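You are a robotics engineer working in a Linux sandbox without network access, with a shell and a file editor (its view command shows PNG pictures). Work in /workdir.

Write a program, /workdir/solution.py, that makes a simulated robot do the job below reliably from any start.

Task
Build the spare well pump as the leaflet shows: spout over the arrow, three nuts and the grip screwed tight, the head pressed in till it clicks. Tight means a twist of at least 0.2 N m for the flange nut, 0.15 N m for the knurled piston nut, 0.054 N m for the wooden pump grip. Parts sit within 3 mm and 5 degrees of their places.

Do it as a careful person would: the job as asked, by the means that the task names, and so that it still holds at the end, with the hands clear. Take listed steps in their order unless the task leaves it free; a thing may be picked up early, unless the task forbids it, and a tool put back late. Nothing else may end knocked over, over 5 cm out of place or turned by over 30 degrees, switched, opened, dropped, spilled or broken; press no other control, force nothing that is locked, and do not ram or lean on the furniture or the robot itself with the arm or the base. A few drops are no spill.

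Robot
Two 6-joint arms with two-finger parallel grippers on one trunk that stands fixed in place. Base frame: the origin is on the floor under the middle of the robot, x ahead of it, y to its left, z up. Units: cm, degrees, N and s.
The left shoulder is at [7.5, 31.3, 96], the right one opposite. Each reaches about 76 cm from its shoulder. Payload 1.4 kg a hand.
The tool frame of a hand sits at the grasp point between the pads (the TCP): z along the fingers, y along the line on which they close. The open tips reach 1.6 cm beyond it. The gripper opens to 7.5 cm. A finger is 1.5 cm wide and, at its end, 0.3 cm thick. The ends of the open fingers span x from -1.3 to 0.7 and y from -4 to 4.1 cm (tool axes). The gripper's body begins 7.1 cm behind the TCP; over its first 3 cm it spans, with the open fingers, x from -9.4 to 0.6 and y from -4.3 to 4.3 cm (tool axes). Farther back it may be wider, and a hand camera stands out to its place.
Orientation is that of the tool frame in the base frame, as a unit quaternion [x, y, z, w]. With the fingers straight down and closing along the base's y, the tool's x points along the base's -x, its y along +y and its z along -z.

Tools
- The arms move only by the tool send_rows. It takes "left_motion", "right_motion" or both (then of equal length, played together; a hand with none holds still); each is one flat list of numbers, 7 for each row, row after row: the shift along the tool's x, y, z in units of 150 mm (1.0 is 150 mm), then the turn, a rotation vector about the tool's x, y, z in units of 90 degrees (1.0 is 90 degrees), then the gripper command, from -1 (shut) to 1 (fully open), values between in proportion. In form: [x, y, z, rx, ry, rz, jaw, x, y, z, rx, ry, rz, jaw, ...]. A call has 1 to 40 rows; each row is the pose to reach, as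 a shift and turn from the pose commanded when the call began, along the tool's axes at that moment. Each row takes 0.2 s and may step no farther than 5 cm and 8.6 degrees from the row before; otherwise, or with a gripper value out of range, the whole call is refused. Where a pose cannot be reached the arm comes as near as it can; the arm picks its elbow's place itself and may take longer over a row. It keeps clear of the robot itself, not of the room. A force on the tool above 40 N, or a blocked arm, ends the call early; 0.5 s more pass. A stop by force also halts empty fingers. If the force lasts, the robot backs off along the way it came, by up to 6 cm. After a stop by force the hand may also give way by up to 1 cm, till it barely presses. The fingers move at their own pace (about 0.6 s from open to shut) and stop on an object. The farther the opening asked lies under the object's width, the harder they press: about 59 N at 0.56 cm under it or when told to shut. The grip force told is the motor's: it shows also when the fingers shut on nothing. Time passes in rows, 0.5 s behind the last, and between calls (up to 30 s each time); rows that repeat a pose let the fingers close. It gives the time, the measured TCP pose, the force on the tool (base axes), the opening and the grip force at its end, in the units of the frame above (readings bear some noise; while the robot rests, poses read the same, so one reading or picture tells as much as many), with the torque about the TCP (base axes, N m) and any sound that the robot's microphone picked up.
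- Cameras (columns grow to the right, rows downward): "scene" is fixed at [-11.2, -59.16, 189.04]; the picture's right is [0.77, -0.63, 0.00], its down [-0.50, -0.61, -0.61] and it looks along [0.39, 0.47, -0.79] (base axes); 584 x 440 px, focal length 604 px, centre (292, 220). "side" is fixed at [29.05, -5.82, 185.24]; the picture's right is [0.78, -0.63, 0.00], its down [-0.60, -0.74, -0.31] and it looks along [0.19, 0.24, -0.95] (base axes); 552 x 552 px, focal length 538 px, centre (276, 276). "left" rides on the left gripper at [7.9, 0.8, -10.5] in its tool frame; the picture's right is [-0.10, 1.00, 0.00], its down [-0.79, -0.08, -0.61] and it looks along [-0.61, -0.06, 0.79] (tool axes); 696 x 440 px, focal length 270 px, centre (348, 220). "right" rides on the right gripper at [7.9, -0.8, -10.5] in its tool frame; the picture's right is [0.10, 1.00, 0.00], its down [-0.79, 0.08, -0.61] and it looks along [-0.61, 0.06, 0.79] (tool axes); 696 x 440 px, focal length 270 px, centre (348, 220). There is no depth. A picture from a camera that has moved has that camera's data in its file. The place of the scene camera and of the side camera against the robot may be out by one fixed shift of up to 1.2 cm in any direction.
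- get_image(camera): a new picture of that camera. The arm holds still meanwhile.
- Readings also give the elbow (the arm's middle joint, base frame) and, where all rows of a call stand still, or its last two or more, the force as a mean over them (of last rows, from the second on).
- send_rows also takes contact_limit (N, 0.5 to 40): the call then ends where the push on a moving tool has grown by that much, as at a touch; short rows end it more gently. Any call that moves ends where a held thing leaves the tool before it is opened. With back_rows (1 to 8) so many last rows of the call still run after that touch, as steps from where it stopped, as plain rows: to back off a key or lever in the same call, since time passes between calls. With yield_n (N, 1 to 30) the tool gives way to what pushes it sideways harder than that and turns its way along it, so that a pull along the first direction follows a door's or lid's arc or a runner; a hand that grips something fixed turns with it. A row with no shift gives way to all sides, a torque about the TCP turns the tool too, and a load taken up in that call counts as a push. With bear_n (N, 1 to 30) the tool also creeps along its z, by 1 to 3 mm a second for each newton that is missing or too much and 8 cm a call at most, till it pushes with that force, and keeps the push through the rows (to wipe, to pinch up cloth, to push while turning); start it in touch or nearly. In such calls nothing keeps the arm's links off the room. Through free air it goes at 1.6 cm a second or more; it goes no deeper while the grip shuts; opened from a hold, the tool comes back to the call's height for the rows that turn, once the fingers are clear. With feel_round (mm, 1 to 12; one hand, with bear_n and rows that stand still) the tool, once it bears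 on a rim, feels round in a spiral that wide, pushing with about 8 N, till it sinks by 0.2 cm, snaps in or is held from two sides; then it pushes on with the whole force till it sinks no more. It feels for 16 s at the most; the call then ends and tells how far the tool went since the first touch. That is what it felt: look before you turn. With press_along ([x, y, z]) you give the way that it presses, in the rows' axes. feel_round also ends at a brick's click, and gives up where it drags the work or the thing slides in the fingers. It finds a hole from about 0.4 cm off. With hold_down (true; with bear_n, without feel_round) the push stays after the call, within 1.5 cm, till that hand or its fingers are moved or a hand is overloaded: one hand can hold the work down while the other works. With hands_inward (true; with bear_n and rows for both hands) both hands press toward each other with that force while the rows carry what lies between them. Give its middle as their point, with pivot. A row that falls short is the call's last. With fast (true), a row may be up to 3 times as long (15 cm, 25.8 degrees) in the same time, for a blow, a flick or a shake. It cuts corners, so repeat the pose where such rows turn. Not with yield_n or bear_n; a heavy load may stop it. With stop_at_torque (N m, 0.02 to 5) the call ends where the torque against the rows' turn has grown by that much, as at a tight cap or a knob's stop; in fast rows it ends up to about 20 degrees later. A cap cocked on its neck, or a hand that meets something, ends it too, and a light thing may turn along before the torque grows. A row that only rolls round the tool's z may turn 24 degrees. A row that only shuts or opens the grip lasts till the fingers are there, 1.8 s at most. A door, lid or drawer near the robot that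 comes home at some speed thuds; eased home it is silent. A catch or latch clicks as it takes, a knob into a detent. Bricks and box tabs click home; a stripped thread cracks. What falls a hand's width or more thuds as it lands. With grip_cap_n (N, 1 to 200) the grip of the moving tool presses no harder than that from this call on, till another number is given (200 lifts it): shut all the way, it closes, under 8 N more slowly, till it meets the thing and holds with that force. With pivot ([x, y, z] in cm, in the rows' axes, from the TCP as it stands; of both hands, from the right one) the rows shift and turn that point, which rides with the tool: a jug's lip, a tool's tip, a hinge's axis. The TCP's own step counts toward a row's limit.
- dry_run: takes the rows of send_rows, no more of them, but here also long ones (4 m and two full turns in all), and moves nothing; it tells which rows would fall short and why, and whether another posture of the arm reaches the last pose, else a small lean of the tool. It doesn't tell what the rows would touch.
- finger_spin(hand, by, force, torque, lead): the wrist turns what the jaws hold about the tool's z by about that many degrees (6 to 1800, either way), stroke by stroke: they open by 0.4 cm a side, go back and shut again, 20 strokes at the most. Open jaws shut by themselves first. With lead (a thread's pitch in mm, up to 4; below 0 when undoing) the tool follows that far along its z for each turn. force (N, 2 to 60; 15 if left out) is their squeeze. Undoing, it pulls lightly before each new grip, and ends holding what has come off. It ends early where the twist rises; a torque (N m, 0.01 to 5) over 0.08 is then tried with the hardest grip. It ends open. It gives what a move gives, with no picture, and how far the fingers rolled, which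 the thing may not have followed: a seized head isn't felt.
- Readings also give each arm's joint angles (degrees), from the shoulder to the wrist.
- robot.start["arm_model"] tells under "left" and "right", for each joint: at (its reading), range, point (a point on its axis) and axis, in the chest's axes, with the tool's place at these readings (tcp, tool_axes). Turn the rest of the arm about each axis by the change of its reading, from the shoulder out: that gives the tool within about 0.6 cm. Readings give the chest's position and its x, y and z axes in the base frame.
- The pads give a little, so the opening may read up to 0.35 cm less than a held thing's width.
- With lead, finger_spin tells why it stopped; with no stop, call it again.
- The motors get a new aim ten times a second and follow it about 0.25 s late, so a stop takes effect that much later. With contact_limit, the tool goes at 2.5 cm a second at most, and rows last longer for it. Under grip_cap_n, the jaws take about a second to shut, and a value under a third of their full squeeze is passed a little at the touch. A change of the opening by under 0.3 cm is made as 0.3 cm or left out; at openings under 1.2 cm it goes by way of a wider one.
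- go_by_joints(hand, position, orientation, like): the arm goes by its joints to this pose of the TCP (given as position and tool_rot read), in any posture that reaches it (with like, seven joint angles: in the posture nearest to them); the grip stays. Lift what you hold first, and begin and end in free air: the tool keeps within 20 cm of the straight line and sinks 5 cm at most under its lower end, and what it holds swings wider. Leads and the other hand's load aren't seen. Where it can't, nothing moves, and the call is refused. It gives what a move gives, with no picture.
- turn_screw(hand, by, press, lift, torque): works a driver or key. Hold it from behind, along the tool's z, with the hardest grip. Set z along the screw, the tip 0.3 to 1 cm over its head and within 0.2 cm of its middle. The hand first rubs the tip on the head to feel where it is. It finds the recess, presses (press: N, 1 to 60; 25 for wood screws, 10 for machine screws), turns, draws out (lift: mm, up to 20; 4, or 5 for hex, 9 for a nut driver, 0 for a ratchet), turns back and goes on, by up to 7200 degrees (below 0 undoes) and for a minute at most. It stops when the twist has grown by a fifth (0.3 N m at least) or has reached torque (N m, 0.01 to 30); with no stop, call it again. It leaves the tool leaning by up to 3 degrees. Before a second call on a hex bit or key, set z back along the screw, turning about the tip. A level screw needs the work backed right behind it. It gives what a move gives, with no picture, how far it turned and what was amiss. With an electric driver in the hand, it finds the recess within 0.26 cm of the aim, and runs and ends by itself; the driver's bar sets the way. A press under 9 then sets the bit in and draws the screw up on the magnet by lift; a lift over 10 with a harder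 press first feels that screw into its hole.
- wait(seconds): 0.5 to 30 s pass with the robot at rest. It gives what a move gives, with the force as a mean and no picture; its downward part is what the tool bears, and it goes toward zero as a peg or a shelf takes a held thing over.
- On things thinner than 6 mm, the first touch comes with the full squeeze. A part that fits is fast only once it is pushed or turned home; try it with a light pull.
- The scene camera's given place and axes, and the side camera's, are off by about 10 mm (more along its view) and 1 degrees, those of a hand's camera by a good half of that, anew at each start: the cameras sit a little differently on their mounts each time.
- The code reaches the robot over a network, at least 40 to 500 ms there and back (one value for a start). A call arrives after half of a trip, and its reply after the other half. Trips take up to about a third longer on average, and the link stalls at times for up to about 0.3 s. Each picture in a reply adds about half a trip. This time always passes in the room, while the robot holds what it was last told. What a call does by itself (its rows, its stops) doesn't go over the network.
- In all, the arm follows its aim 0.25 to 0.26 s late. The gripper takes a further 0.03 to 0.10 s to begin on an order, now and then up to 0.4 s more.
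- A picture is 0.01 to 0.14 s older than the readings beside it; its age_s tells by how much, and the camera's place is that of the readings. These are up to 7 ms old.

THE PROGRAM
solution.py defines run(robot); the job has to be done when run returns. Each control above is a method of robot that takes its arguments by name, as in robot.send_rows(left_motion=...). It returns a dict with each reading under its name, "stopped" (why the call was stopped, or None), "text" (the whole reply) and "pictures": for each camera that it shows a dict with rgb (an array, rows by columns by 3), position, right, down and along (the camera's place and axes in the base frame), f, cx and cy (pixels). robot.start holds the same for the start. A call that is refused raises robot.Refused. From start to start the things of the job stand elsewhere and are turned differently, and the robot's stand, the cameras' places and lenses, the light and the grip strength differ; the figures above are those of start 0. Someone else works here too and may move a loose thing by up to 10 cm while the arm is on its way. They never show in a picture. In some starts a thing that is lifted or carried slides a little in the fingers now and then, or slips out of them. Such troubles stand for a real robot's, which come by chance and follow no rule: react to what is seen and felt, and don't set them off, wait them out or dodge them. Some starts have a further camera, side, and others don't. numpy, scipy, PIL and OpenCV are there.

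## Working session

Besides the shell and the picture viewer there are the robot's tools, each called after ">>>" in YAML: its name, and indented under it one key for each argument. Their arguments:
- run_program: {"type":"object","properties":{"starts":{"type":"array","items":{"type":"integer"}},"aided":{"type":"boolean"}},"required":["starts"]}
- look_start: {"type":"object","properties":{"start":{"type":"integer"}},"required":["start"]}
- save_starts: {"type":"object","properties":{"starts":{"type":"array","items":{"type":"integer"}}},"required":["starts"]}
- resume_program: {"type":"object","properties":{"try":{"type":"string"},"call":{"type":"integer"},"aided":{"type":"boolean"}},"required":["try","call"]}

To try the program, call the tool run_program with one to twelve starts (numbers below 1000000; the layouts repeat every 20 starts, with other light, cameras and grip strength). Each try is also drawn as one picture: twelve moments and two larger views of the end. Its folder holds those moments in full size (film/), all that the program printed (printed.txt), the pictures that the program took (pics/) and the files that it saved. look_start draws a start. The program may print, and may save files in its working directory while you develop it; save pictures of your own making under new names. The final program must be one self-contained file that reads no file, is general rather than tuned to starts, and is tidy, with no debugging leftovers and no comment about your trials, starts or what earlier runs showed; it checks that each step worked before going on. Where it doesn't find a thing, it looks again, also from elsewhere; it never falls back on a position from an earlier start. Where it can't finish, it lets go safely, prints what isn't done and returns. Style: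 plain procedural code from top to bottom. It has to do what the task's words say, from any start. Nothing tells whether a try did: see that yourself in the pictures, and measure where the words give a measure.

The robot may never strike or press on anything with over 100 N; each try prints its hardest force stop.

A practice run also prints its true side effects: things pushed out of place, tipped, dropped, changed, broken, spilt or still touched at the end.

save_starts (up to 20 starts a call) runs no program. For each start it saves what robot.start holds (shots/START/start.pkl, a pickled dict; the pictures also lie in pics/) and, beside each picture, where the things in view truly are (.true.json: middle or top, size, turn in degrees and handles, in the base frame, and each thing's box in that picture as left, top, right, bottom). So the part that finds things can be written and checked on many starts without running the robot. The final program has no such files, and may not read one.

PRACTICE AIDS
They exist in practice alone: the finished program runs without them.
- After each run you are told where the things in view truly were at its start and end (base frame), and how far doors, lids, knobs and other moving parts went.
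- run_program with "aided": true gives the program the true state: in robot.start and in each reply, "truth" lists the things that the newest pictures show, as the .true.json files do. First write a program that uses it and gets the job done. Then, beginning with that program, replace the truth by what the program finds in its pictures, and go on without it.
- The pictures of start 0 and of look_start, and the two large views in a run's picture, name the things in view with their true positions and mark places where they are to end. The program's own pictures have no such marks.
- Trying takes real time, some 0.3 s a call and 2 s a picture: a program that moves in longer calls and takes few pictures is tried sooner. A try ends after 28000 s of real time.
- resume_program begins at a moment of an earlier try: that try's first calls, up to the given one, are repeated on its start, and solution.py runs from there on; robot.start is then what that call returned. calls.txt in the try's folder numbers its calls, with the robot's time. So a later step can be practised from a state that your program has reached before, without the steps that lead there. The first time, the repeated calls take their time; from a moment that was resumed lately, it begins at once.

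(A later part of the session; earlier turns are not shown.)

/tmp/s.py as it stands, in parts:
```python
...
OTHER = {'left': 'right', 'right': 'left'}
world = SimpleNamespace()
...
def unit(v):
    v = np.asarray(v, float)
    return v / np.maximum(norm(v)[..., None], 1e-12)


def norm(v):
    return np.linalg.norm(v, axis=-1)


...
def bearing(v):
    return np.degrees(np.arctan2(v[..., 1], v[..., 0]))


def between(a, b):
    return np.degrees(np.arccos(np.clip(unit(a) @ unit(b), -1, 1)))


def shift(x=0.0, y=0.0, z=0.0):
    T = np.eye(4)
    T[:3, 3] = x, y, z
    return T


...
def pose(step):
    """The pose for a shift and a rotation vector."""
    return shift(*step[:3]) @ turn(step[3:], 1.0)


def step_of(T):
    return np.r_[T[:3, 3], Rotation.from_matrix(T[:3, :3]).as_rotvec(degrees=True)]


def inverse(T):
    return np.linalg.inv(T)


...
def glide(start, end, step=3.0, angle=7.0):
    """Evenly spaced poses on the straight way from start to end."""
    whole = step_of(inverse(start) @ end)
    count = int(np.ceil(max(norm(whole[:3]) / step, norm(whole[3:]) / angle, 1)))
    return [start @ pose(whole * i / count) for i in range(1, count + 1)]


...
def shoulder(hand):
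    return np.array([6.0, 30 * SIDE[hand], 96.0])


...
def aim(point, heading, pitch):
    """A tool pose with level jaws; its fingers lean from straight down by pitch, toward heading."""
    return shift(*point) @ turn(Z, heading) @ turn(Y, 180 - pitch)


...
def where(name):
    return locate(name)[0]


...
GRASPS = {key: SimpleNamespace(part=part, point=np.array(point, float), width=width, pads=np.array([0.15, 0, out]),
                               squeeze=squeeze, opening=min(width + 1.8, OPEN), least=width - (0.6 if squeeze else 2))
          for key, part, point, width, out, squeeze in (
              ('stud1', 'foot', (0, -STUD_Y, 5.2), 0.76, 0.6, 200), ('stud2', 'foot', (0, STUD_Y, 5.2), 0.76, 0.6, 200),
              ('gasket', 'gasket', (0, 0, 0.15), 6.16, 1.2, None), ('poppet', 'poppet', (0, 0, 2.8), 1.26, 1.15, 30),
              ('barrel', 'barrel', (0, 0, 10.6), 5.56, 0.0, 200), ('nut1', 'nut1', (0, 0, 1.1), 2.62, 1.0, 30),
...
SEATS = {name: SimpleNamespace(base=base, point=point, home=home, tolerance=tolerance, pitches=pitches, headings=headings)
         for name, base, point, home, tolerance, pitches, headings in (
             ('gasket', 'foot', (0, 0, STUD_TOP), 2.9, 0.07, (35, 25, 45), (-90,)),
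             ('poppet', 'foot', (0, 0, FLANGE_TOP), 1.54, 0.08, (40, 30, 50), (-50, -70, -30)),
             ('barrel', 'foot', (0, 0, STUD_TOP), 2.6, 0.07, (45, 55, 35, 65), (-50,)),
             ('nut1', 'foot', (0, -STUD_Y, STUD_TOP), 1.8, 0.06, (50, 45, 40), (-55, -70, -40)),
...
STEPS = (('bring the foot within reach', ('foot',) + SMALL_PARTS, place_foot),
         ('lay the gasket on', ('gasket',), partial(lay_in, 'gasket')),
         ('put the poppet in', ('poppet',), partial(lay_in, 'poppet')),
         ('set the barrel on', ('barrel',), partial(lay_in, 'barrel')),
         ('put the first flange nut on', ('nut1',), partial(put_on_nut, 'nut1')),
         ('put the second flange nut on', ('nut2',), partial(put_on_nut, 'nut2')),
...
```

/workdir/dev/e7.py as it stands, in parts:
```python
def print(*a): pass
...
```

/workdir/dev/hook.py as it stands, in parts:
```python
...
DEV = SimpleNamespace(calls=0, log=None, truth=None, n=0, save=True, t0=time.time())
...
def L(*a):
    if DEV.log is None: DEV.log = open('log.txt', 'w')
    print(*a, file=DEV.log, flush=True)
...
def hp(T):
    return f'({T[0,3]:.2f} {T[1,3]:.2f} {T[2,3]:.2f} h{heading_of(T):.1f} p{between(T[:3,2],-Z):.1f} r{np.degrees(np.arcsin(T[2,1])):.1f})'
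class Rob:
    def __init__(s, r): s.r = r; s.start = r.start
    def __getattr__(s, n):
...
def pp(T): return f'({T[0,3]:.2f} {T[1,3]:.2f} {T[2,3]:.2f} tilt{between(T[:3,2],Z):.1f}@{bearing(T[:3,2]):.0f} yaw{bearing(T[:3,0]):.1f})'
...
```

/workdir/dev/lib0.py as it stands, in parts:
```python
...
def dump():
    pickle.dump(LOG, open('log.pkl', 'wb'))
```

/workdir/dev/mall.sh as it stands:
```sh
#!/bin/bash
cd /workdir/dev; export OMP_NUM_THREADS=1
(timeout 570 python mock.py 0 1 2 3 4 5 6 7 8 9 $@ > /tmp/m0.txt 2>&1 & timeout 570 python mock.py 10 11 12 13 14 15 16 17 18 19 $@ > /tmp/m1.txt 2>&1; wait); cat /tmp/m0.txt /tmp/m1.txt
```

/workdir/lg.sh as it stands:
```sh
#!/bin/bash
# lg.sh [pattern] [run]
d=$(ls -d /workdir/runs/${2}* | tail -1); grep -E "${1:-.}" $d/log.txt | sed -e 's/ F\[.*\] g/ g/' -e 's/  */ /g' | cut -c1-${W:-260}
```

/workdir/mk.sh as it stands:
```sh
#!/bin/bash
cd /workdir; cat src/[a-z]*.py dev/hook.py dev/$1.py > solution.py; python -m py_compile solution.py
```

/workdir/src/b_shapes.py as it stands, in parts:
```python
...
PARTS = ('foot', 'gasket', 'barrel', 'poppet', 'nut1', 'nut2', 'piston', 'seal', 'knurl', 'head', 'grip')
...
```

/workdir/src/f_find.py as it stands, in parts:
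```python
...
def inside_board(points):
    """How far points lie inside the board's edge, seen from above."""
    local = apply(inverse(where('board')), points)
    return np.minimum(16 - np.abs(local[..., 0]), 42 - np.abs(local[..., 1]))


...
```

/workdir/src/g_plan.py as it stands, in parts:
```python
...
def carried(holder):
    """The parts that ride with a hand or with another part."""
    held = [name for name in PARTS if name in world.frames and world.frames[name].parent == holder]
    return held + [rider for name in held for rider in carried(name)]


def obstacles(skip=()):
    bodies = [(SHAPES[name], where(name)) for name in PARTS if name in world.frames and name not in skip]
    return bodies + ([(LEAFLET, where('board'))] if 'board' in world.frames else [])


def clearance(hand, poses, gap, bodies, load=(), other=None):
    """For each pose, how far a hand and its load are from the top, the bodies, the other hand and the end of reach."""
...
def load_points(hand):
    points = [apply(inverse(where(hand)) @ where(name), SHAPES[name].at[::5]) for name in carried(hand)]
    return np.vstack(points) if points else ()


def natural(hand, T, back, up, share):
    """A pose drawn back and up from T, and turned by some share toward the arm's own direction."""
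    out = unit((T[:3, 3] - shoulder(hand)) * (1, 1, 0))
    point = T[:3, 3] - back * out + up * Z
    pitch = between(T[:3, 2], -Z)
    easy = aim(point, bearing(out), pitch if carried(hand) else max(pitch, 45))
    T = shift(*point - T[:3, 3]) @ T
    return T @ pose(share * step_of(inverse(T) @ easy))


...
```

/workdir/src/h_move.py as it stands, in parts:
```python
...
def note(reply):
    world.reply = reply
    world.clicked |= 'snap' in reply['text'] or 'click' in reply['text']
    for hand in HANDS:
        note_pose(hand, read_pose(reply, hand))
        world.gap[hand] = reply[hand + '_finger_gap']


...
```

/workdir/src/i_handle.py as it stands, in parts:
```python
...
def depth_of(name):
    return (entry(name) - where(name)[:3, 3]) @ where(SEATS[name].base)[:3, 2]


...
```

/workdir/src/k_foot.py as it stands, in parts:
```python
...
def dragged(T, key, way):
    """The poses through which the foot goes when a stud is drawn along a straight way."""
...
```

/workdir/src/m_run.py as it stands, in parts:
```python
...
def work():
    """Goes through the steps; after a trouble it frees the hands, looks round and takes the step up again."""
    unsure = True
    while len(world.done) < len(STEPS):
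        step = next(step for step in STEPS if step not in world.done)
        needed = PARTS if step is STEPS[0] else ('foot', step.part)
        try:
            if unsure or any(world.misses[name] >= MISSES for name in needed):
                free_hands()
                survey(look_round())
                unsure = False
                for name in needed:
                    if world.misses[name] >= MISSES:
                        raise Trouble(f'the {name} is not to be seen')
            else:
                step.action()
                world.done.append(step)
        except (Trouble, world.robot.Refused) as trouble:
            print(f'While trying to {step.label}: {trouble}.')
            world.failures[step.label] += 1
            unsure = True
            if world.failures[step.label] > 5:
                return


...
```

```bash
cd /workdir; python - <<'E'
s=open('src/g_plan.py').read()
a=s.index("def natural(")
s=s[:a]+'''def natural(hand, T, offset, share):
    """A pose moved from T toward the shoulder, aside and up, and turned by some share toward the arm's own direction."""
    out = unit((T[:3, 3] - shoulder(hand)) * (1, 1, 0))
    point = T[:3, 3] + offset @ np.array([-out, np.cross(Z, out), Z])
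    pitch = between(T[:3, 2], -Z)
    easy = aim(point, bearing(out), pitch if carried(hand) else max(pitch, 45))
    T = shift(*point - T[:3, 3]) @ T
    return T @ pose(share * step_of(inverse(T) @ easy))


def find_way(hand, goal, gap):
    """The shortest of many ways by which a hand gets to a goal untouched, with its load over the table, or None."""
    start, bodies, load, other = where(hand), obstacles(carried(hand)), load_points(hand), where(OTHER[hand])
    ends = clearance(hand, [start, goal], gap, bodies, load, other) - 0.25
    chance, ways, top = np.random.default_rng(1), [[start, goal]], max(start[2, 3], goal[2, 3])
    for i in range(600):
        size, vias = 3 + i / 24, []
        for T in (start, goal):
            offset = size * chance.uniform((-0.5, -0.6, 0), (1, 0.6, 1)) * (1, i % 3 == 0, 1)
            vias.append(natural(hand, T, offset + (top - T[2, 3]) * chance.integers(2) * Z, max(chance.uniform(-0.5, 1), 0)))
        ways.append([start] + (vias, vias[:1], vias[1:], vias)[i % 4] + [goal])
    if len(load):
        rim = min(inside_board(start[:3, 3]), inside_board(goal[:3, 3]), 0) - 0.1
        ways = [way for way in ways if min(inside_board(T[:3, 3]) for T in way) > rim]
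    ways.sort(key=lambda way: sum(norm(b[:3, 3] - a[:3, 3]) for a, b in zip(way, way[1:])))
    for berth in (2.0, 0.6):
        for way in ways:
            poses = [start] + [T for a, b in zip(way, way[1:]) for T in glide(a, b, 1.5, 6.0)]
            gone = np.r_[0, np.cumsum(norm(np.diff([T[:3, 3] for T in poses], axis=0)))]
            need = np.minimum(berth, np.minimum(ends[0] + 0.15 * gone, ends[1] + 0.15 * (gone[-1] - gone)))
            if all((clearance(hand, poses[k::4], gap, bodies, load, other) >= need[k::4]).all()
                   for k in (2, 0, 1, 3) if k < len(poses)):
                return way[1:]
    return None
'''
open('src/g_plan.py','w').write(s)

s=open('dev/hook.py').read()
s+='''
def _logged(name, fmt):
    f = globals()[name]
    def g(*a, **k):
        L(f'>> {name}', fmt(*a)); return f(*a, **k)
    globals()[name] = g
_logged('reach', lambda h, k, hold: f'{h} {k} {hp(where(GRASPS[k].part) @ hold)}')
_logged('drag', lambda k, w, h, hold: f'{k} {w} {h} foot {pp(where("foot"))} guess {pp(dragged(where("foot"), k, w)[-1])}')
_logged('find_foot', lambda h, g, s: f'guess {pp(g)}')
_logged('begin_strokes', lambda h, j: f'{h} {j.key} {j.first} {j.last} p{between(j.hold[:3,2],-Z):.0f}')
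_logged('set_down', lambda h, *a: f'{h} {world.grasp[h].part}')
_logged('park', lambda h, *a: h)
_logged('watch', lambda h, *a: h)
_logged('enter', lambda h, n, *a: f'{h} {n}')
_logged('free_hands', lambda: '')
_logged('search', lambda n, v: n)
_logged('expect', lambda n, *v: n + ' ' + ' '.join(f'{x.report[n].size:.0f}/{x.report[n].met:.2f}/{x.report[n].tint:.2f}' for x in v if n in x.report))
_logged('lay', lambda n, T: f'{n} {pp(T)}')
_logged('seat', lambda n, d, *a: f'{n} {d:.2f}')
_survey = survey
def survey(views):
    _survey(views)
    for n in PARTS:
        if n in world.frames: L('   ', n, pp(where(n)), world.frames[n].parent, world.misses[n] or '')
    checkpoint(f'survey{world.surveys}')
def _step(i, step):
    f = step.action
    def g():
        L(f'>>>> {step.label}')
        try: f()
        except Exception as e:
            import traceback; L('!!!!', repr(e), [x.name for x in traceback.extract_tb(e.__traceback__) if x.name != 'g']); raise
        if step.part in SEATS: L('   ', step.part, f'depth {depth_of(step.part):.2f}', pp(inverse(where('foot')) @ where(step.part)))
        checkpoint(f's{i}', i)
        if i == DEV.stop: raise Stop()
    step.action = g
class Stop(Exception): pass
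DEV.stop = 99
for _i, _s in enumerate(STEPS): _step(_i, _s)
def checkpoint(tag, i=None):
    d = dict(vars(world)); d.pop('robot'); d['calls'] = DEV.calls
    d['reply'] = {k: v for k, v in d['reply'].items() if k != 'pictures'}
    d['done'] = [STEPS.index(s) for s in world.done] + ([i] if i is not None else [])
    d['grasp'] = {h: [k for k in GRASPS if GRASPS[k] is g][0] for h, g in world.grasp.items()}
    pickle.dump(d, open(f'ck_{tag}.pkl', 'wb')); L(f"== {tag} call {DEV.calls} t {world.reply['t']:.0f} real {time.time()-DEV.t0:.0f}")
def restore(robot, path):
    d = pickle.load(open('/workdir/runs/' + path, 'rb')); DEV.calls = d.pop('calls'); vars(world).update(d); world.robot = Rob(robot); note(robot.start)
    world.done = [STEPS[i] for i in world.done]; world.grasp = {h: GRASPS[k] for h, k in world.grasp.items()}
_run = run
def full(robot, stop=99, resume=None):
    global begin
    DEV.stop = stop
    if resume:
        begin = lambda r: restore(robot, resume)
    try: _run(Rob(robot))
    except Stop: pass
    print(f"t {world.reply['t']:.0f} calls {DEV.calls} real {time.time()-DEV.t0:.0f}")
'''
s=s.replace("def __init__(s, r): s.r = r; s.start = r.start","def __init__(s, r): s.r = r; s.start = r.start; s.Refused = r.Refused")
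open('dev/hook.py','w').write(s)
s=open('src/m_run.py').read()
s=s.replace("    unsure = True\n    while len","    unsure = not world.surveys\n    while len")
open('src/m_run.py','w').write(s)
E
cat > dev/x5.py <<'E'
def run(robot): full(robot, 0)
E
./mk.sh x5; N=1 dev/mall.sh
```

```text
0 ok pist(58,51) pist(58,51) knur(58,31) nut2(48,29) nut1(48,21) Dl Dl Dl foot [51.97  4.07] -172 t150 calls 89 looks 34 cpu 11
1 ok foot [52.9  2. ] -180 t3 calls 2 looks 0 cpu 0
2 ok pist(54,-16) popp(47,26) seal(54,36) nut2(44,22) nut1(64,-8) Dl Dl foot [52.36  4.06] 170 t139 calls 76 looks 31 cpu 11
3 ok popp(52,19) nut1(57,-18) nut2(44,-14) Dl nut2(52,-16) Dr foot [49.84  0.8 ] -177 t120 calls 68 looks 26 cpu 8
4 ok pist(57,-21) seal(47,-18) nut1(52,16) nut2(44,16) Dr pist(64,-21) Dl foot [51.45 -0.98] 175 t132 calls 77 looks 31 cpu 10
5 ok pist(52,-18) nut1(50,26) nut2(40,4) popp(42,22) Dl Dl foot [50.26  3.96] -174 t110 calls 64 looks 26 cpu 7
6 ok pist(58,-15) nut1(46,-13) nut2(38,-5) Dl Dl Dl Dl Dl Dl foot [51.51  3.98] 176 t171 calls 93 looks 33 cpu 10
7 ok pist(64,-14) popp(40,29) nut2(47,34) nut1(40,22) Dl Dl foot [49.55  5.98] -176 t112 calls 65 looks 26 cpu 6
8 ok pist(68,-10) popp(53,-10) nut2(45,30) nut1(48,36) Dl Dl foot [49.94  5.52] 175 t121 calls 68 looks 26 cpu 9
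9 ok foot [51.5   2.31] 179 t4 calls 2 looks 0 cpu 1
10 ok pist(63,-12) nut2(41,30) nut1(38,2) knur(48,-10) Dl Dl foot [49.67  5.99] -177 t113 calls 66 looks 26 cpu 9
11 ok nut1(38,7) nut2(41,24) popp(48,29) Dl Dl foot [50.55  4.02] 176 t96 calls 57 looks 21 cpu 6
12 ok nut1(34,2) Dl Dr foot [50.68 -4.01] -177 t58 calls 33 looks 11 cpu 6
13 ok nut1(46,-17) nut2(39,-12) Dl Dl Dl foot [50.52  4.02] 176 t97 calls 53 looks 19 cpu 6
14 ok pist(60,-18) popp(37,-8) nut2(44,26) Dl Dl Dl foot [50.62  3.99] -177 t116 calls 64 looks 24 cpu 6
15 ok nut1(50,22) nut2(60,34) Dl Dl Dl foot [53.84  5.05] -173 t90 calls 54 looks 19 cpu 7
16 ok pist(64,-18) seal(40,24) nut2(44,-11) nut1(47,29) Dl Dl Dl Dl Dl Dl foot [50.51  3.98] -176 t186 calls 102 looks 38 cpu 8
17 ok nut1(44,-16) nut2(50,-21) Dl Dl Dl foot [51.2  4. ] 178 t92 calls 56 looks 19 cpu 6
18 ok nut2(40,2) nut1(40,-6) Dl Dr foot [51.43 -2.02] -175 t78 calls 45 looks 16 cpu 5
19 ok nut2(41,25) nut1(38,3) seal(51,-12) Dl seal(38,-5) Dl foot [50.29  3.96] -174 t109 calls 66 looks 26 cpu 8
```

>>> run_program:
  starts: [6,13,0,2]
  aided: true

```text
start 6: the program ran to its end; ended at 284 s after 163 calls; force stops 0; side effects: none; picture: runs/047_start6/film.png
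truly, at the start (base frame, cm): pump foot middle [56.4, 14.6, 76.4], turned 83.0 degrees; rubber gasket middle [41.6, 37.0, 74.1], turned -91.0 degrees; brass poppet middle [43.6, 24.2, 74.8], turned 75.0 degrees; pump barrel middle [55.0, 36.7, 79.4], turned -91.0 degrees; pump piston middle [45.6, -10.3, 81.4], turned 76.0 degrees; leather seal middle [63.1, -24.5, 73.9], turned 138.0 degrees; flange nut middle [41.1, 15.6, 74.0], turned 17.0 degrees; flange nut middle [44.1, 3.5, 74.0], turned 138.0 degrees; knurled piston nut middle [38.2, -12.3, 74.5], turned -142.0 degrees; pump head middle [54.3, -26.3, 74.6], turned -91.0 degrees; wooden pump grip middle [41.3, -24.0, 75.1], turned -91.0 degrees; pump board middle [51.0, 7.8, 73.2], turned -91.0 degrees
truly, at the end (base frame, cm): pump foot middle [53.1, 5.3, 76.4], turned -93.0 degrees; rubber gasket middle [41.6, 37.0, 74.1], turned -91.0 degrees; brass poppet middle [48.8, 27.4, 74.8], turned 94.0 degrees; pump barrel middle [55.0, 36.7, 79.4], turned -91.0 degrees; pump piston middle [58.9, -15.8, 81.4], turned 32.0 degrees; leather seal middle [63.1, -24.5, 73.9], turned 138.0 degrees; flange nut middle [50.4, -18.0, 74.0], turned 55.0 degrees; flange nut middle [38.4, -4.9, 74.0], turned 49.0 degrees; knurled piston nut middle [38.1, -12.4, 74.5], turned -142.0 degrees; pump head middle [54.3, -26.3, 74.6], turned -91.0 degrees; wooden pump grip middle [41.3, -24.0, 75.1], turned -91.0 degrees; pump board middle [51.0, 7.8, 73.2], turned -91.0 degrees; pump leaflet middle [79.9, 3.8, 85.3], turned -87.0 degrees
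t 283 calls 163 real 380

start 13: the program ran to its end; ended at 101 s after 63 calls; force stops 0; side effects: spare pump nut1 is still touched; picture: runs/047_start13/film.png
truly, at the start (base frame, cm): pump foot middle [56.7, 13.8, 76.4], turned -5.0 degrees; rubber gasket middle [41.8, 32.5, 74.1], turned -91.0 degrees; brass poppet middle [33.3, 7.0, 73.6], turned 146.0 degrees; pump barrel middle [55.1, 32.4, 79.4], turned -91.0 degrees; pump piston middle [62.7, -20.1, 81.4], turned -2.0 degrees; leather seal middle [35.7, -29.6, 73.9], turned 178.0 degrees; flange nut middle [42.9, -5.4, 74.0], turned 159.0 degrees; flange nut middle [52.7, -4.3, 74.0], turned -22.0 degrees; knurled piston nut middle [64.2, -31.1, 74.5], turned -77.0 degrees; pump head middle [55.2, -30.6, 74.6], turned -91.0 degrees; wooden pump grip middle [42.2, -28.5, 75.1], turned -91.0 degrees; pump board middle [51.5, 3.4, 73.2], turned -91.0 degrees
truly, at the end (base frame, cm): pump foot middle [56.7, 13.8, 76.4], turned -5.0 degrees; rubber gasket middle [41.8, 32.5, 74.1], turned -91.0 degrees; brass poppet middle [33.3, 7.0, 73.6], turned 146.0 degrees; pump barrel middle [55.1, 32.4, 79.4], turned -91.0 degrees; pump piston middle [62.7, -20.1, 81.4], turned -2.0 degrees; leather seal middle [35.7, -29.6, 73.9], turned 178.0 degrees; flange nut middle [51.5, -17.1, 74.0], turned 113.0 degrees; flange nut middle [28.5, -37.5, 100.0], turned -13.0 degrees; knurled piston nut middle [64.2, -31.1, 74.5], turned -77.0 degrees; pump head middle [55.2, -30.6, 74.6], turned -91.0 degrees; wooden pump grip middle [42.2, -28.5, 75.1], turned -91.0 degrees
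While trying to bring the foot within reach: the nut1 is not where it should be.
While trying to bring the foot within reach: the nut1 is not where it should be.
While trying to bring the foot within reach: the nut1 is not where it should be.
While trying to bring the foot within reach: the nut1 is not where it should be.
While trying to bring the foot within reach: the nut1 is not where it should be.
While trying to bring the foot within reach: the nut1 is not where it should be.
While clearing the hands: the nut1 is not where it should be.
Not done: bring the foot within reach; lay the gasket on; put the poppet in; set the barrel on; put the first flange nut on; put the second flange nut on; tighten the flange nuts; put the piston in; put the seal on; put the knurled nut on; tighten the knurled nut; press the head in; screw the grip on.
t 101 calls 63 real 149

start 0: the program ran to its end; ended at 245 s after 149 calls; force stops 0; side effects: none; picture: runs/047_start0/film.png
truly, at the start (base frame, cm): pump foot middle [67.5, 14.2, 76.4], turned -90.0 degrees; rubber gasket middle [50.8, 43.2, 74.1], turned -90.0 degrees; brass poppet middle [52.3, 24.9, 74.8], turned -108.0 degrees; pump barrel middle [64.2, 43.2, 79.4], turned -90.0 degrees; pump piston middle [48.2, -5.7, 81.4], turned -138.0 degrees; leather seal middle [72.1, -25.2, 73.9], turned -173.0 degrees; flange nut middle [54.0, 16.5, 74.0], turned -28.0 degrees; flange nut middle [53.4, 11.3, 74.0], turned -80.0 degrees; knurled piston nut middle [45.5, 11.9, 74.5], turned -82.0 degrees; pump head middle [64.9, -19.8, 74.6], turned -90.0 degrees; wooden pump grip middle [51.9, -17.8, 75.1], turned -90.0 degrees
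truly, at the end (base frame, cm): pump foot middle [51.7, 3.4, 76.4], turned -91.0 degrees; rubber gasket middle [50.7, 43.1, 74.1], turned -90.0 degrees; brass poppet middle [52.2, 24.8, 74.8], turned -108.0 degrees; pump barrel middle [64.1, 43.1, 79.4], turned -90.0 degrees; pump piston middle [58.2, 50.8, 81.4], turned -137.0 degrees; leather seal middle [72.0, -25.3, 73.9], turned -173.0 degrees; flange nut middle [48.0, 28.6, 74.0], turned -109.0 degrees; flange nut middle [57.9, 31.1, 74.0], turned -80.0 degrees; knurled piston nut middle [48.2, 21.0, 74.5], turned -149.0 degrees; pump head middle [64.8, -19.9, 74.6], turned -90.0 degrees; wooden pump grip middle [51.8, -17.9, 75.1], turned -90.0 degrees; pump board middle [60.8, 14.1, 73.2], turned -90.0 degrees; pump leaflet middle [91.0, 10.6, 85.3], turned -89.0 degrees
t 244 calls 149 real 299

start 2: the program ran to its end; ended at 225 s after 165 calls; force stops 0; side effects: none; picture: runs/047_start2/film.png
truly, at the start (base frame, cm): pump foot middle [63.6, 19.2, 76.4], turned -94.0 degrees; rubber gasket middle [47.0, 41.0, 74.1], turned -90.0 degrees; brass poppet middle [44.0, 10.6, 74.8], turned 42.0 degrees; pump barrel middle [60.4, 41.0, 79.4], turned -90.0 degrees; pump piston middle [66.1, -3.5, 81.4], turned 167.0 degrees; leather seal middle [45.9, 1.8, 73.9], turned -79.0 degrees; flange nut middle [53.0, 3.6, 74.0], turned 124.0 degrees; flange nut middle [51.8, 20.9, 74.0], turned -34.0 degrees; knurled piston nut middle [38.2, -14.3, 73.2], turned -84.0 degrees; pump head middle [61.0, -22.0, 74.6], turned -90.0 degrees; wooden pump grip middle [48.0, -20.0, 75.1], turned -90.0 degrees; pump board middle [57.0, 12.0, 73.2], turned -90.0 degrees
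truly, at the end (base frame, cm): pump foot middle [52.4, 5.0, 76.4], turned -91.0 degrees; rubber gasket middle [46.9, 40.9, 74.1], turned -90.0 degrees; brass poppet middle [44.2, 26.2, 74.8], turned 100.0 degrees; pump barrel middle [60.3, 40.9, 79.4], turned -90.0 degrees; pump piston middle [54.2, -16.3, 81.4], turned 151.0 degrees; leather seal middle [54.4, 36.3, 73.9], turned -50.0 degrees; flange nut middle [44.4, -11.3, 74.0], turned 80.0 degrees; flange nut middle [49.5, 28.8, 74.0], turned -73.0 degrees; knurled piston nut middle [38.2, -14.3, 73.2], turned -84.0 degrees; pump head middle [60.9, -22.1, 74.6], turned -90.0 degrees; wooden pump grip middle [47.9, -20.1, 75.1], turned -90.0 degrees; pump board middle [56.9, 11.9, 73.2], turned -90.0 degrees; pump leaflet middle [85.2, 11.1, 85.3], turned -86.0 degrees
While trying to bring the foot within reach: the nut1 is not where it should be.
t 224 calls 165 real 297
```

```bash
cd /workdir; W=230 ./lg.sh "look|>>|!!" 047_start13 | tail -42 | head -30; echo; W=230 ./lg.sh "expect|!!|>> (drag|find_foot|lay foot|reach)" 047_start2
```

```text
#32 look l dT[-0.24 0.17 -0.06 -0.19 0.12 0.52] boar:417/97 head:265/93 grip:257/91 pist:338/99 nut2:203/96 left:257/94 | nut2 d[0.16 0.13 0.32] off[-12.46 -29.63 -3.91] tilt4.4
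>> expect nut2 203/0.96/0.80
>> lay nut2 (50.52 -17.74 73.22 tilt0.0@0 yaw-45.9)
#38 look l dT[ 0.29 0.18 0.02 -0.23 0.49 0.09] boar:346/95 head:151/97 grip:214/96 knur:62/97 pist:145/98 nut1:363/100 nut2:239/98 seal:95/60 left:289/93 |
>> expect nut2 239/0.98/0.76
>> reach right nut1 (51.43 -4.86 75.02 h-0.6 p50.1 r-0.1)
>> park left
#41 look r dT[-0.01 -0.07 0.14 -0.27 0.19 -0.56] foot:1268/73 knur:99/100 pist:422/99 nut1:202/99 nut2:341/98 righ:238/93 |
>> expect nut1 202/0.99/0.89
#43 look r dT[-0. 0.08 -0. -0.11 0.01 -0.08] foot:890/74 knur:103/100 pist:439/99 nut1:262/99 nut2:398/100 righ:238/100 |
#48 look r dT[ 0.08 -0.02 -0.02 0.07 -0.01 -0.05] boar:292/100 foot:1110/63 knur:146/98 pist:585/99 nut1:231/68 nut2:443/99 righ:120/94 | nut1 d[ 0.06 -0.03 -0.17] off[ 2.44 -18.04 -3.39] tilt8.1
>> expect nut1 231/0.68/0.76
>> set_down right nut1
#50 look r dT[-0.02 0.04 -0.05 -0.2 0.34 0.15] boar:385/97 foot:551/96 grip:375/100 nut2:404/99 popp:61/89 righ:120/100 nut1:232/43/t39! | nut1 d[-0.04 -0.04 0.05] off[-11.89 -30.69 -4.57] tilt1.0
>> expect nut1 232/0.43/0.39
!!!! Trouble('the nut1 is not where it should be') ['place_foot', 'move_aside', 'set_down', 'expect']
>> free_hands 
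>> set_down right nut1
#52 look r dT[ 0.01 0.01 0.01 -0.02 0.01 0.1 ] boar:382/92 foot:555/95 grip:410/96 nut2:409/99 righ:120/100 nut1:231/42/t39! | nut1 d[-0.01 -0. -0.01] off[-11.91 -30.65 -4.56] tilt0.3
>> expect nut1 231/0.42/0.39
>> free_hands 
>> set_down right nut1
#54 look r dT[-0.02 0. 0.02 -0.02 -0.02 -0.02] boar:382/95 foot:554/94 grip:411/98 nut2:408/100 righ:120/95 nut1:228/42/t42! | nut1 d[-0. 0.03 -0. ] off[-11.91 -30.64 -4.56] tilt0.3
>> expect nut1 228/0.42/0.42
>> free_hands 
>> set_down right nut1
#56 look r dT[-0.01 -0.01 0.01 0.02 -0.02 -0.06] boar:384/95 foot:557/93 grip:409/98 nut2:407/100 righ:120/95 nut1:231/43/t40! | nut1 d[0.01 0.01 0. ] off[-11.83 -30.63 -4.53] tilt0.3
>> expect nut1 231/0.43/0.40
>> free_hands 
>> set_down right nut1

>> lay foot (62.82 19.30 73.20 tilt0.0@0 yaw-3.0)
>> lay foot (62.82 19.30 73.20 tilt0.0@0 yaw177.0)
>> reach right piston (65.83 -3.31 88.47 h0.3 p70.0 r-0.1)
>> expect piston 400/0.94/1.00
>> expect piston 394/0.97/1.00
>> expect piston 399/0.91/1.00
>> expect piston 381/0.88/1.00
>> reach left poppet (43.19 10.73 76.99 h0.4 p40.0 r-0.0)
>> expect poppet 325/0.94/0.96
>> expect poppet 330/0.92/0.80
>> expect poppet 330/0.88/0.92
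>> expect poppet 320/0.98/0.97
>> reach left seal (44.93 1.95 75.39 h0.1 p44.8 r-0.1)
>> expect seal 262/0.69/0.66
>> expect seal 302/0.93/0.72
>> expect seal 305/0.96/0.67
>> expect seal 187/0.99/0.90
>> reach left nut1 (50.89 21.09 75.07 h-1.2 p50.1 r0.0)
>> expect nut1 224/0.17/0.36
!!!! Trouble('the nut1 is not where it should be') ['place_foot', 'move_aside', 'pick', 'reach', 'expect']
>> reach left nut1 (48.76 15.61 75.06 h1.4 p49.9 r-0.0)
>> expect nut1 225/0.99/0.70
>> expect nut1 145/1.00/0.90
>> expect nut1 231/0.89/0.81
>> expect nut1 230/0.98/0.73
>> reach left nut2 (52.04 3.69 75.03 h0.1 p49.6 r-0.0)
>> expect nut2 230/0.97/0.71
>> expect nut2 149/1.00/0.58
>> expect nut2 226/0.80/0.44
>> expect nut2 218/0.95/0.72
>> drag stud1 [-7.42 -9.43 0. ] left foot (62.68 19.36 73.14 tilt0.4@11 yaw176.8) guess (58.34 10.48 73.14 tilt0.4@39 yaw-155.8)
>> reach left stud1 (62.86 26.11 78.89 h-33.2 p39.7 r-0.3)
>> expect foot 1842/0.81/0.97
>> find_foot guess (58.42 11.17 73.14 tilt0.4@39 yaw-157.0)
>> lay foot (58.10 11.34 73.14 tilt0.4@36 yaw-160.0)
>> expect foot 1617/0.89/0.96
>> drag stud2 [-9.06 -7.67 0. ] left foot (57.95 11.34 73.18 tilt0.2@-40 yaw-161.5) guess (52.32 3.88 73.18 tilt0.2@-70 yaw168.5)
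>> reach left stud2 (59.81 5.17 78.92 h-21.5 p39.8 r0.1)
>> expect foot 1943/0.81/0.98
>> find_foot guess (52.81 4.84 73.21 tilt0.3@-99 yaw170.6)
>> lay foot (53.06 5.19 73.21 tilt0.3@-96 yaw173.6)
>> expect foot 1769/0.80/0.99
>> drag stud1 [-2.99 -1.37 0. ] left foot (53.07 5.46 73.23 tilt0.3@-119 yaw171.9) guess (51.12 4.02 73.23 tilt0.3@-110 yaw-179.0)
>> reach left stud1 (53.93 12.23 79.02 h-78.1 p39.8 r0.2)
>> expect foot 1516/0.80/0.82
>> find_foot guess (51.30 4.83 73.30 tilt0.1@-95 yaw179.6)
>> lay foot (51.60 4.83 73.30 tilt0.1@-95 yaw179.6)
>> expect foot 1577/0.69/0.99
```

```bash
cd /workdir; W=230 ./lg.sh ">> (drag|find_foot|lay foot|expect foot)" 047_start6; W=230 ./lg.sh ">> (drag|find_foot|lay foot|expect foot)" 047_start0; grep -A12 -m1 ">> drag" runs/047_start6/log.txt | tail -3; grep -A16 ">> drag" runs/047_start6/log.txt | grep -v ">>" | cut -c1-200 | sed -n '6,13p;20,27p'
```

```text
>> lay foot (56.99 13.64 73.20 tilt0.0@0 yaw-9.0)
>> drag stud1 [-11.12 -4.51 0. ] left foot (56.69 13.88 73.18 tilt0.2@12 yaw-7.7) guess (48.49 8.24 73.18 tilt0.2@-15 yaw-35.2)
>> expect foot 2026/0.78/0.97
>> find_foot guess (49.00 8.67 73.17 tilt0.2@-6 yaw-34.1)
>> lay foot (49.31 9.15 73.17 tilt0.2@-3 yaw-31.1)
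>> expect foot 1843/0.87/0.95
>> drag stud2 [ 7. -9.74 0. ] left foot (49.27 9.23 73.20 tilt0.1@33 yaw-31.9) guess (53.59 2.76 73.20 tilt0.1@-5 yaw-69.2)
>> expect foot 2402/0.76/0.97
>> find_foot guess (53.91 2.83 73.18 tilt0.1@-8 yaw-70.0)
>> lay foot (53.80 3.46 73.18 tilt0.1@-11 yaw-73.0)
>> expect foot 1470/0.77/1.00
>> drag stud1 [-3.3 10.9 -0. ] left foot (53.59 3.39 73.23 tilt0.2@103 yaw-72.8) guess (50.29 10.40 73.23 tilt0.2@69 yaw-107.1)
>> expect foot 2223/0.89/0.94
>> find_foot guess (50.49 10.34 73.24 tilt0.2@47 yaw-107.0)
>> lay foot (50.79 10.34 73.24 tilt0.2@47 yaw-107.0)
>> expect foot 1757/0.84/0.96
>> drag stud2 [ -3.53 -11.47 0. ] left foot (50.63 10.07 73.23 tilt0.4@38 yaw-105.8) guess (49.38 2.02 73.23 tilt0.4@2 yaw-142.0)
>> expect foot 1555/0.72/1.00
>> find_foot guess (49.21 2.53 73.23 tilt0.3@-30 yaw-140.5)
>> lay foot (49.51 2.83 73.23 tilt0.3@-30 yaw-140.5)
>> expect foot 1528/0.82/0.99
>> drag stud1 [ 7.66 4.2 -0. ] left foot (49.50 2.91 73.23 tilt0.1@-69 yaw-141.1) guess (54.33 5.77 73.23 tilt0.1@-96 yaw-168.6)
>> expect foot 1862/0.90/0.94
>> find_foot guess (54.50 5.89 73.26 tilt0.2@-47 yaw-169.6)
>> lay foot (54.50 5.89 73.26 tilt0.2@-47 yaw-169.6)
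>> expect foot 1432/0.86/0.90
>> drag stud2 [-4.65 -1.83 0. ] left foot (54.43 5.73 73.26 tilt0.3@-18 yaw-169.6) guess (51.52 3.99 73.26 tilt0.3@-34 yaw175.3)
>> expect foot 1578/0.81/0.99
>> find_foot guess (51.82 4.43 73.26 tilt0.2@-11 yaw176.9)
>> lay foot (52.42 4.43 73.26 tilt0.2@-11 yaw176.9)
>> expect foot 1234/0.91/0.98
>> lay foot (67.89 14.26 73.20 tilt0.0@0 yaw0.0)
>> lay foot (67.89 14.26 73.20 tilt0.0@0 yaw180.0)
>> drag stud1 [-9.8 -6.93 0. ] left foot (68.00 14.35 73.20 tilt0.3@20 yaw179.6) guess (62.03 8.59 73.20 tilt0.3@56 yaw-145.1)
>> expect foot 2114/0.87/0.95
>> find_foot guess (61.98 9.56 73.20 tilt0.3@53 yaw-146.1)
>> lay foot (62.88 10.16 73.20 tilt0.3@53 yaw-146.1)
>> expect foot 1764/0.84/0.92
>> drag stud2 [-10.27 -6.21 0. ] left foot (62.44 10.25 73.21 tilt0.3@44 yaw-145.6) guess (56.14 5.21 73.21 tilt0.3@7 yaw178.0)
>> expect foot 1612/0.75/0.94
>> find_foot guess (56.47 5.88 73.21 tilt0.3@21 yaw-180.0)
>> lay foot (57.33 5.87 73.21 tilt0.3@24 yaw-177.0)
>> expect foot 1284/0.84/1.00
>> drag stud2 [-4.89 -3.34 0. ] left foot (56.78 6.34 73.25 tilt0.2@-9 yaw-179.2) guess (53.55 2.82 73.25 tilt0.2@-24 yaw166.3)
>> expect foot 1669/0.81/0.99
>> find_foot guess (53.92 3.53 73.26 tilt0.2@-4 yaw167.7)
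>> lay foot (54.52 3.83 73.26 tilt0.2@-4 yaw167.7)
>> expect foot 1337/0.81/0.99
>> drag stud1 [-3.46 -0.89 0. ] left foot (54.12 4.03 73.27 tilt0.0@-122 yaw168.2) guess (51.86 3.00 73.27 tilt0.0@-111 yaw178.8)
>> expect foot 1647/0.80/0.88
>> find_foot guess (52.00 3.56 73.29 tilt0.0@-99 yaw178.4)
>> lay foot (52.30 3.56 73.29 tilt0.0@-99 yaw178.4)
>> expect foot 1449/0.81/0.97
#78 t140 l n21 (44.74 2.98 78.97 h-7.3 p40.0 r-0.5) lag[3.47 0.82 1.67] [ 1.1 -8.4  4. ] F[13.5, 4.3, 0.3] T[-0.22, 0.1, -0.07] g0.73/50.2   
#79 t142 l n7 (45.10 3.21 79.11 h-6.2 p40.9 r0.1) lag[0.6  0.36 0.16] [ 0.2 -1.1  1.4] F[3.4, 4.5, -0.1] T[-0.54, -0.09, -0.09] g0.73/50.4   
#80 t143 l n2 (44.75 2.88 78.97 h-7.3 p40.4 r-0.5) lag[0.26 0.02 0.01] [-0.3 -0.5  0.4] F[0.8, -0.4, -1.3] T[-0.06, -0.05, 0.04] g2.54/0.1   
#76 t132 l n3 (55.61 7.36 78.98 h-7.7 p39.9 r-0.3) lag[ 0.06 -0.04  0.06] [-0.2 -0.1 -0. ] F[0.4, 1.2, 0.3] T[0.11, 0.08, 0.03] g0.73/50.3 {'grip_cap_n': 200}  
#77 t134 l n8 (55.12 6.88 78.76 h-9.0 p38.7 r-1.2) lag[3.29 0.31 1.84] [ 0.5 -8.1  2. ] F[6.6, 1.3, 1.6] T[0.33, -0.06, 0.06] g0.73/49.8   
#78 t140 l n21 (44.74 2.98 78.97 h-7.3 p40.0 r-0.5) lag[3.47 0.82 1.67] [ 1.1 -8.4  4. ] F[13.5, 4.3, 0.3] T[-0.22, 0.1, -0.07] g0.73/50.2   
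#79 t142 l n7 (45.10 3.21 79.11 h-6.2 p40.9 r0.1) lag[0.6  0.36 0.16] [ 0.2 -1.1  1.4] F[3.4, 4.5, -0.1] T[-0.54, -0.09, -0.09] g0.73/50.4   
#80 t143 l n2 (44.75 2.88 78.97 h-7.3 p40.4 r-0.5) lag[0.26 0.02 0.01] [-0.3 -0.5  0.4] F[0.8, -0.4, -1.3] T[-0.06, -0.05, 0.04] g2.54/0.1   
#81 t145 l n4 (41.56 3.30 85.64 h-7.2 p40.1 r-0.1) lag[ 0.03 -0.04 -0.11] [0.4 0.1 0. ] F[2.7, -2.2, -0.3] T[0.0, 0.03, -0.04] g2.54/0.0   
#83 t148 l n3 (48.72 11.69 84.65 h-17.9 p44.4 r-0.1) lag[-0.04  0.04 -0.03] [0.1 0.3 0.1] F[-1.7, 0.1, 0.1] T[-0.01, -0.02, 0.05] g2.54/0.0   
#84 t149 l n2 (50.32 16.41 82.13 h-31.8 p40.2 r-0.2) lag[-0.    0.1   0.11] [-0.2 -0.1  0.1] F[0.8, -0.8, -0.1] T[0.04, -0.02, 0.06] g2.54/0.1   
#91 t162 l n21 (60.00 4.89 79.20 h-32.0 p41.4 r0.0) lag[-2.02  2.98 -2.9 ] [6.8 6.6 3. ] F[-4.0, 6.2, -6.0] T[0.0, 0.22, 0.02] g0.71/50.1   
#92 t164 l n9 (59.88 5.20 79.00 h-31.6 p40.5 r-0.0) lag[ 0.34 -0.    0.1 ] [-0.5 -0.5  0.4] F[2.8, 0.1, -2.4] T[-0.06, 0.16, 0.08] g0.71/50.0   
#93 t166 l n2 (59.79 5.21 78.91 h-31.7 p40.4 r0.1) lag[0.25 0.01 0.01] [-0.3 -0.4  0.4] F[2.5, -1.1, -0.9] T[-0.04, -0.04, 0.03] g2.52/0.0   
#94 t168 l n4 (57.03 6.79 85.52 h-31.8 p40.0 r0.1) lag[ 0.02 -0.11 -0.18] [ 0.2  0.3 -0.1] F[2.7, 0.2, 0.8] T[0.0, 0.03, -0.02] g2.52/0.0   
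--
#111 t193 l n17 (46.56 4.31 81.99 h-72.8 p39.8 r0.3) lag[0.06 0.13 0.05] [0.3 0.  0.1] F[-3.4, 1.3, 0.0] T[0.02, -0.03, 0.06] g2.58/0.0   
#112 look l dT[-0.    0.17 -0.1  -0.4   0.18 -0.13] boar:518/100 head:118/93 foot:2223/89 grip:74/83 nut2:189/96 knur:140/92 pist:84/90 left:233/85 |
#113 t195 l n2 (46.90 2.63 80.16 h-72.8 p40.1 r0.1) lag[0.03 0.03 0.03] [ 0.1 -0.1  0.1] F[-2.9, 1.9, 0.4] T[0.05, 0.03, -0.07] g2.58/0.1   
```

```bash
cd /workdir; python dev/mont.py 047_start13 43 48 50 p50 -c 450 200 950 600 -s 1.2 -n 2; grep -E "^#(4[3-9]|50) " runs/047_start13/log.txt | cut -c1-200
```

```text
#43 look r dT[-0.    0.08 -0.   -0.11  0.01 -0.08] foot:890/74 knur:103/100 pist:439/99 nut1:262/99 nut2:398/100 righ:238/100 |
#44 t73 r n1 (51.28 -4.90 74.85 h-2.2 p50.2 r-0.1) lag[-0.14 -0.02 -0.17] [-0.1 -0.1  0.2] F[-1.7, -1.2, 1.7] T[0.0, 0.0, -0.02] g4.43/0.0   
#45 t74 r n1 (51.43 -4.77 74.96 h-2.2 p50.2 r-0.0) lag[-0.05  0.09 -0.13] [ 0.  -0.2  0.3] F[-1.8, -0.6, 0.5] T[-0.01, -0.03, -0.02] g4.43/0.0   
#46 t76 r n3 (51.44 -4.81 74.93 h-2.2 p50.1 r-0.0) lag[-0.03  0.05 -0.16] [ 0.  -0.1  0.3] F[-2.2, -0.8, 0.9] T[0.01, -0.04, 0.05] g2.45/31.5 {'grip_cap_n': 30}  
#47 t77 r n2 (51.35 -4.81 78.25 h-2.2 p49.9 r-0.0) lag[-0.14 -0.   -0.25] [-0.   0.1  0.1] F[2.5, 0.9, -1.4] T[0.03, -0.03, -0.04] g2.45/31.2   
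#48 look r dT[ 0.08 -0.02 -0.02  0.07 -0.01 -0.05] boar:292/100 foot:1110/63 knur:146/98 pist:585/99 nut1:231/68 nut2:443/99 righ:120/94 | nut1 d[ 0.06 -0.03 -0.17] off[  2.44 -18.04  -3.39] tilt8.1
#49 t82 r n12 (37.77 -17.99 77.07 h89.6 p41.3 r0.1) lag[-0.13  0.03 -0.17] [-0.3 -0.   0. ] F[-2.0, -0.3, 0.4] T[-0.02, 0.01, -0.05] g2.45/31.4   
#50 look r dT[-0.02  0.04 -0.05 -0.2   0.34  0.15] boar:385/97 foot:551/96 grip:375/100 nut2:404/99 popp:61/89 righ:120/100 nut1:232/43/t39! | nut1 d[-0.04 -0.04  0.05] off[-11.89 -30.69  -4.57] tilt1
```

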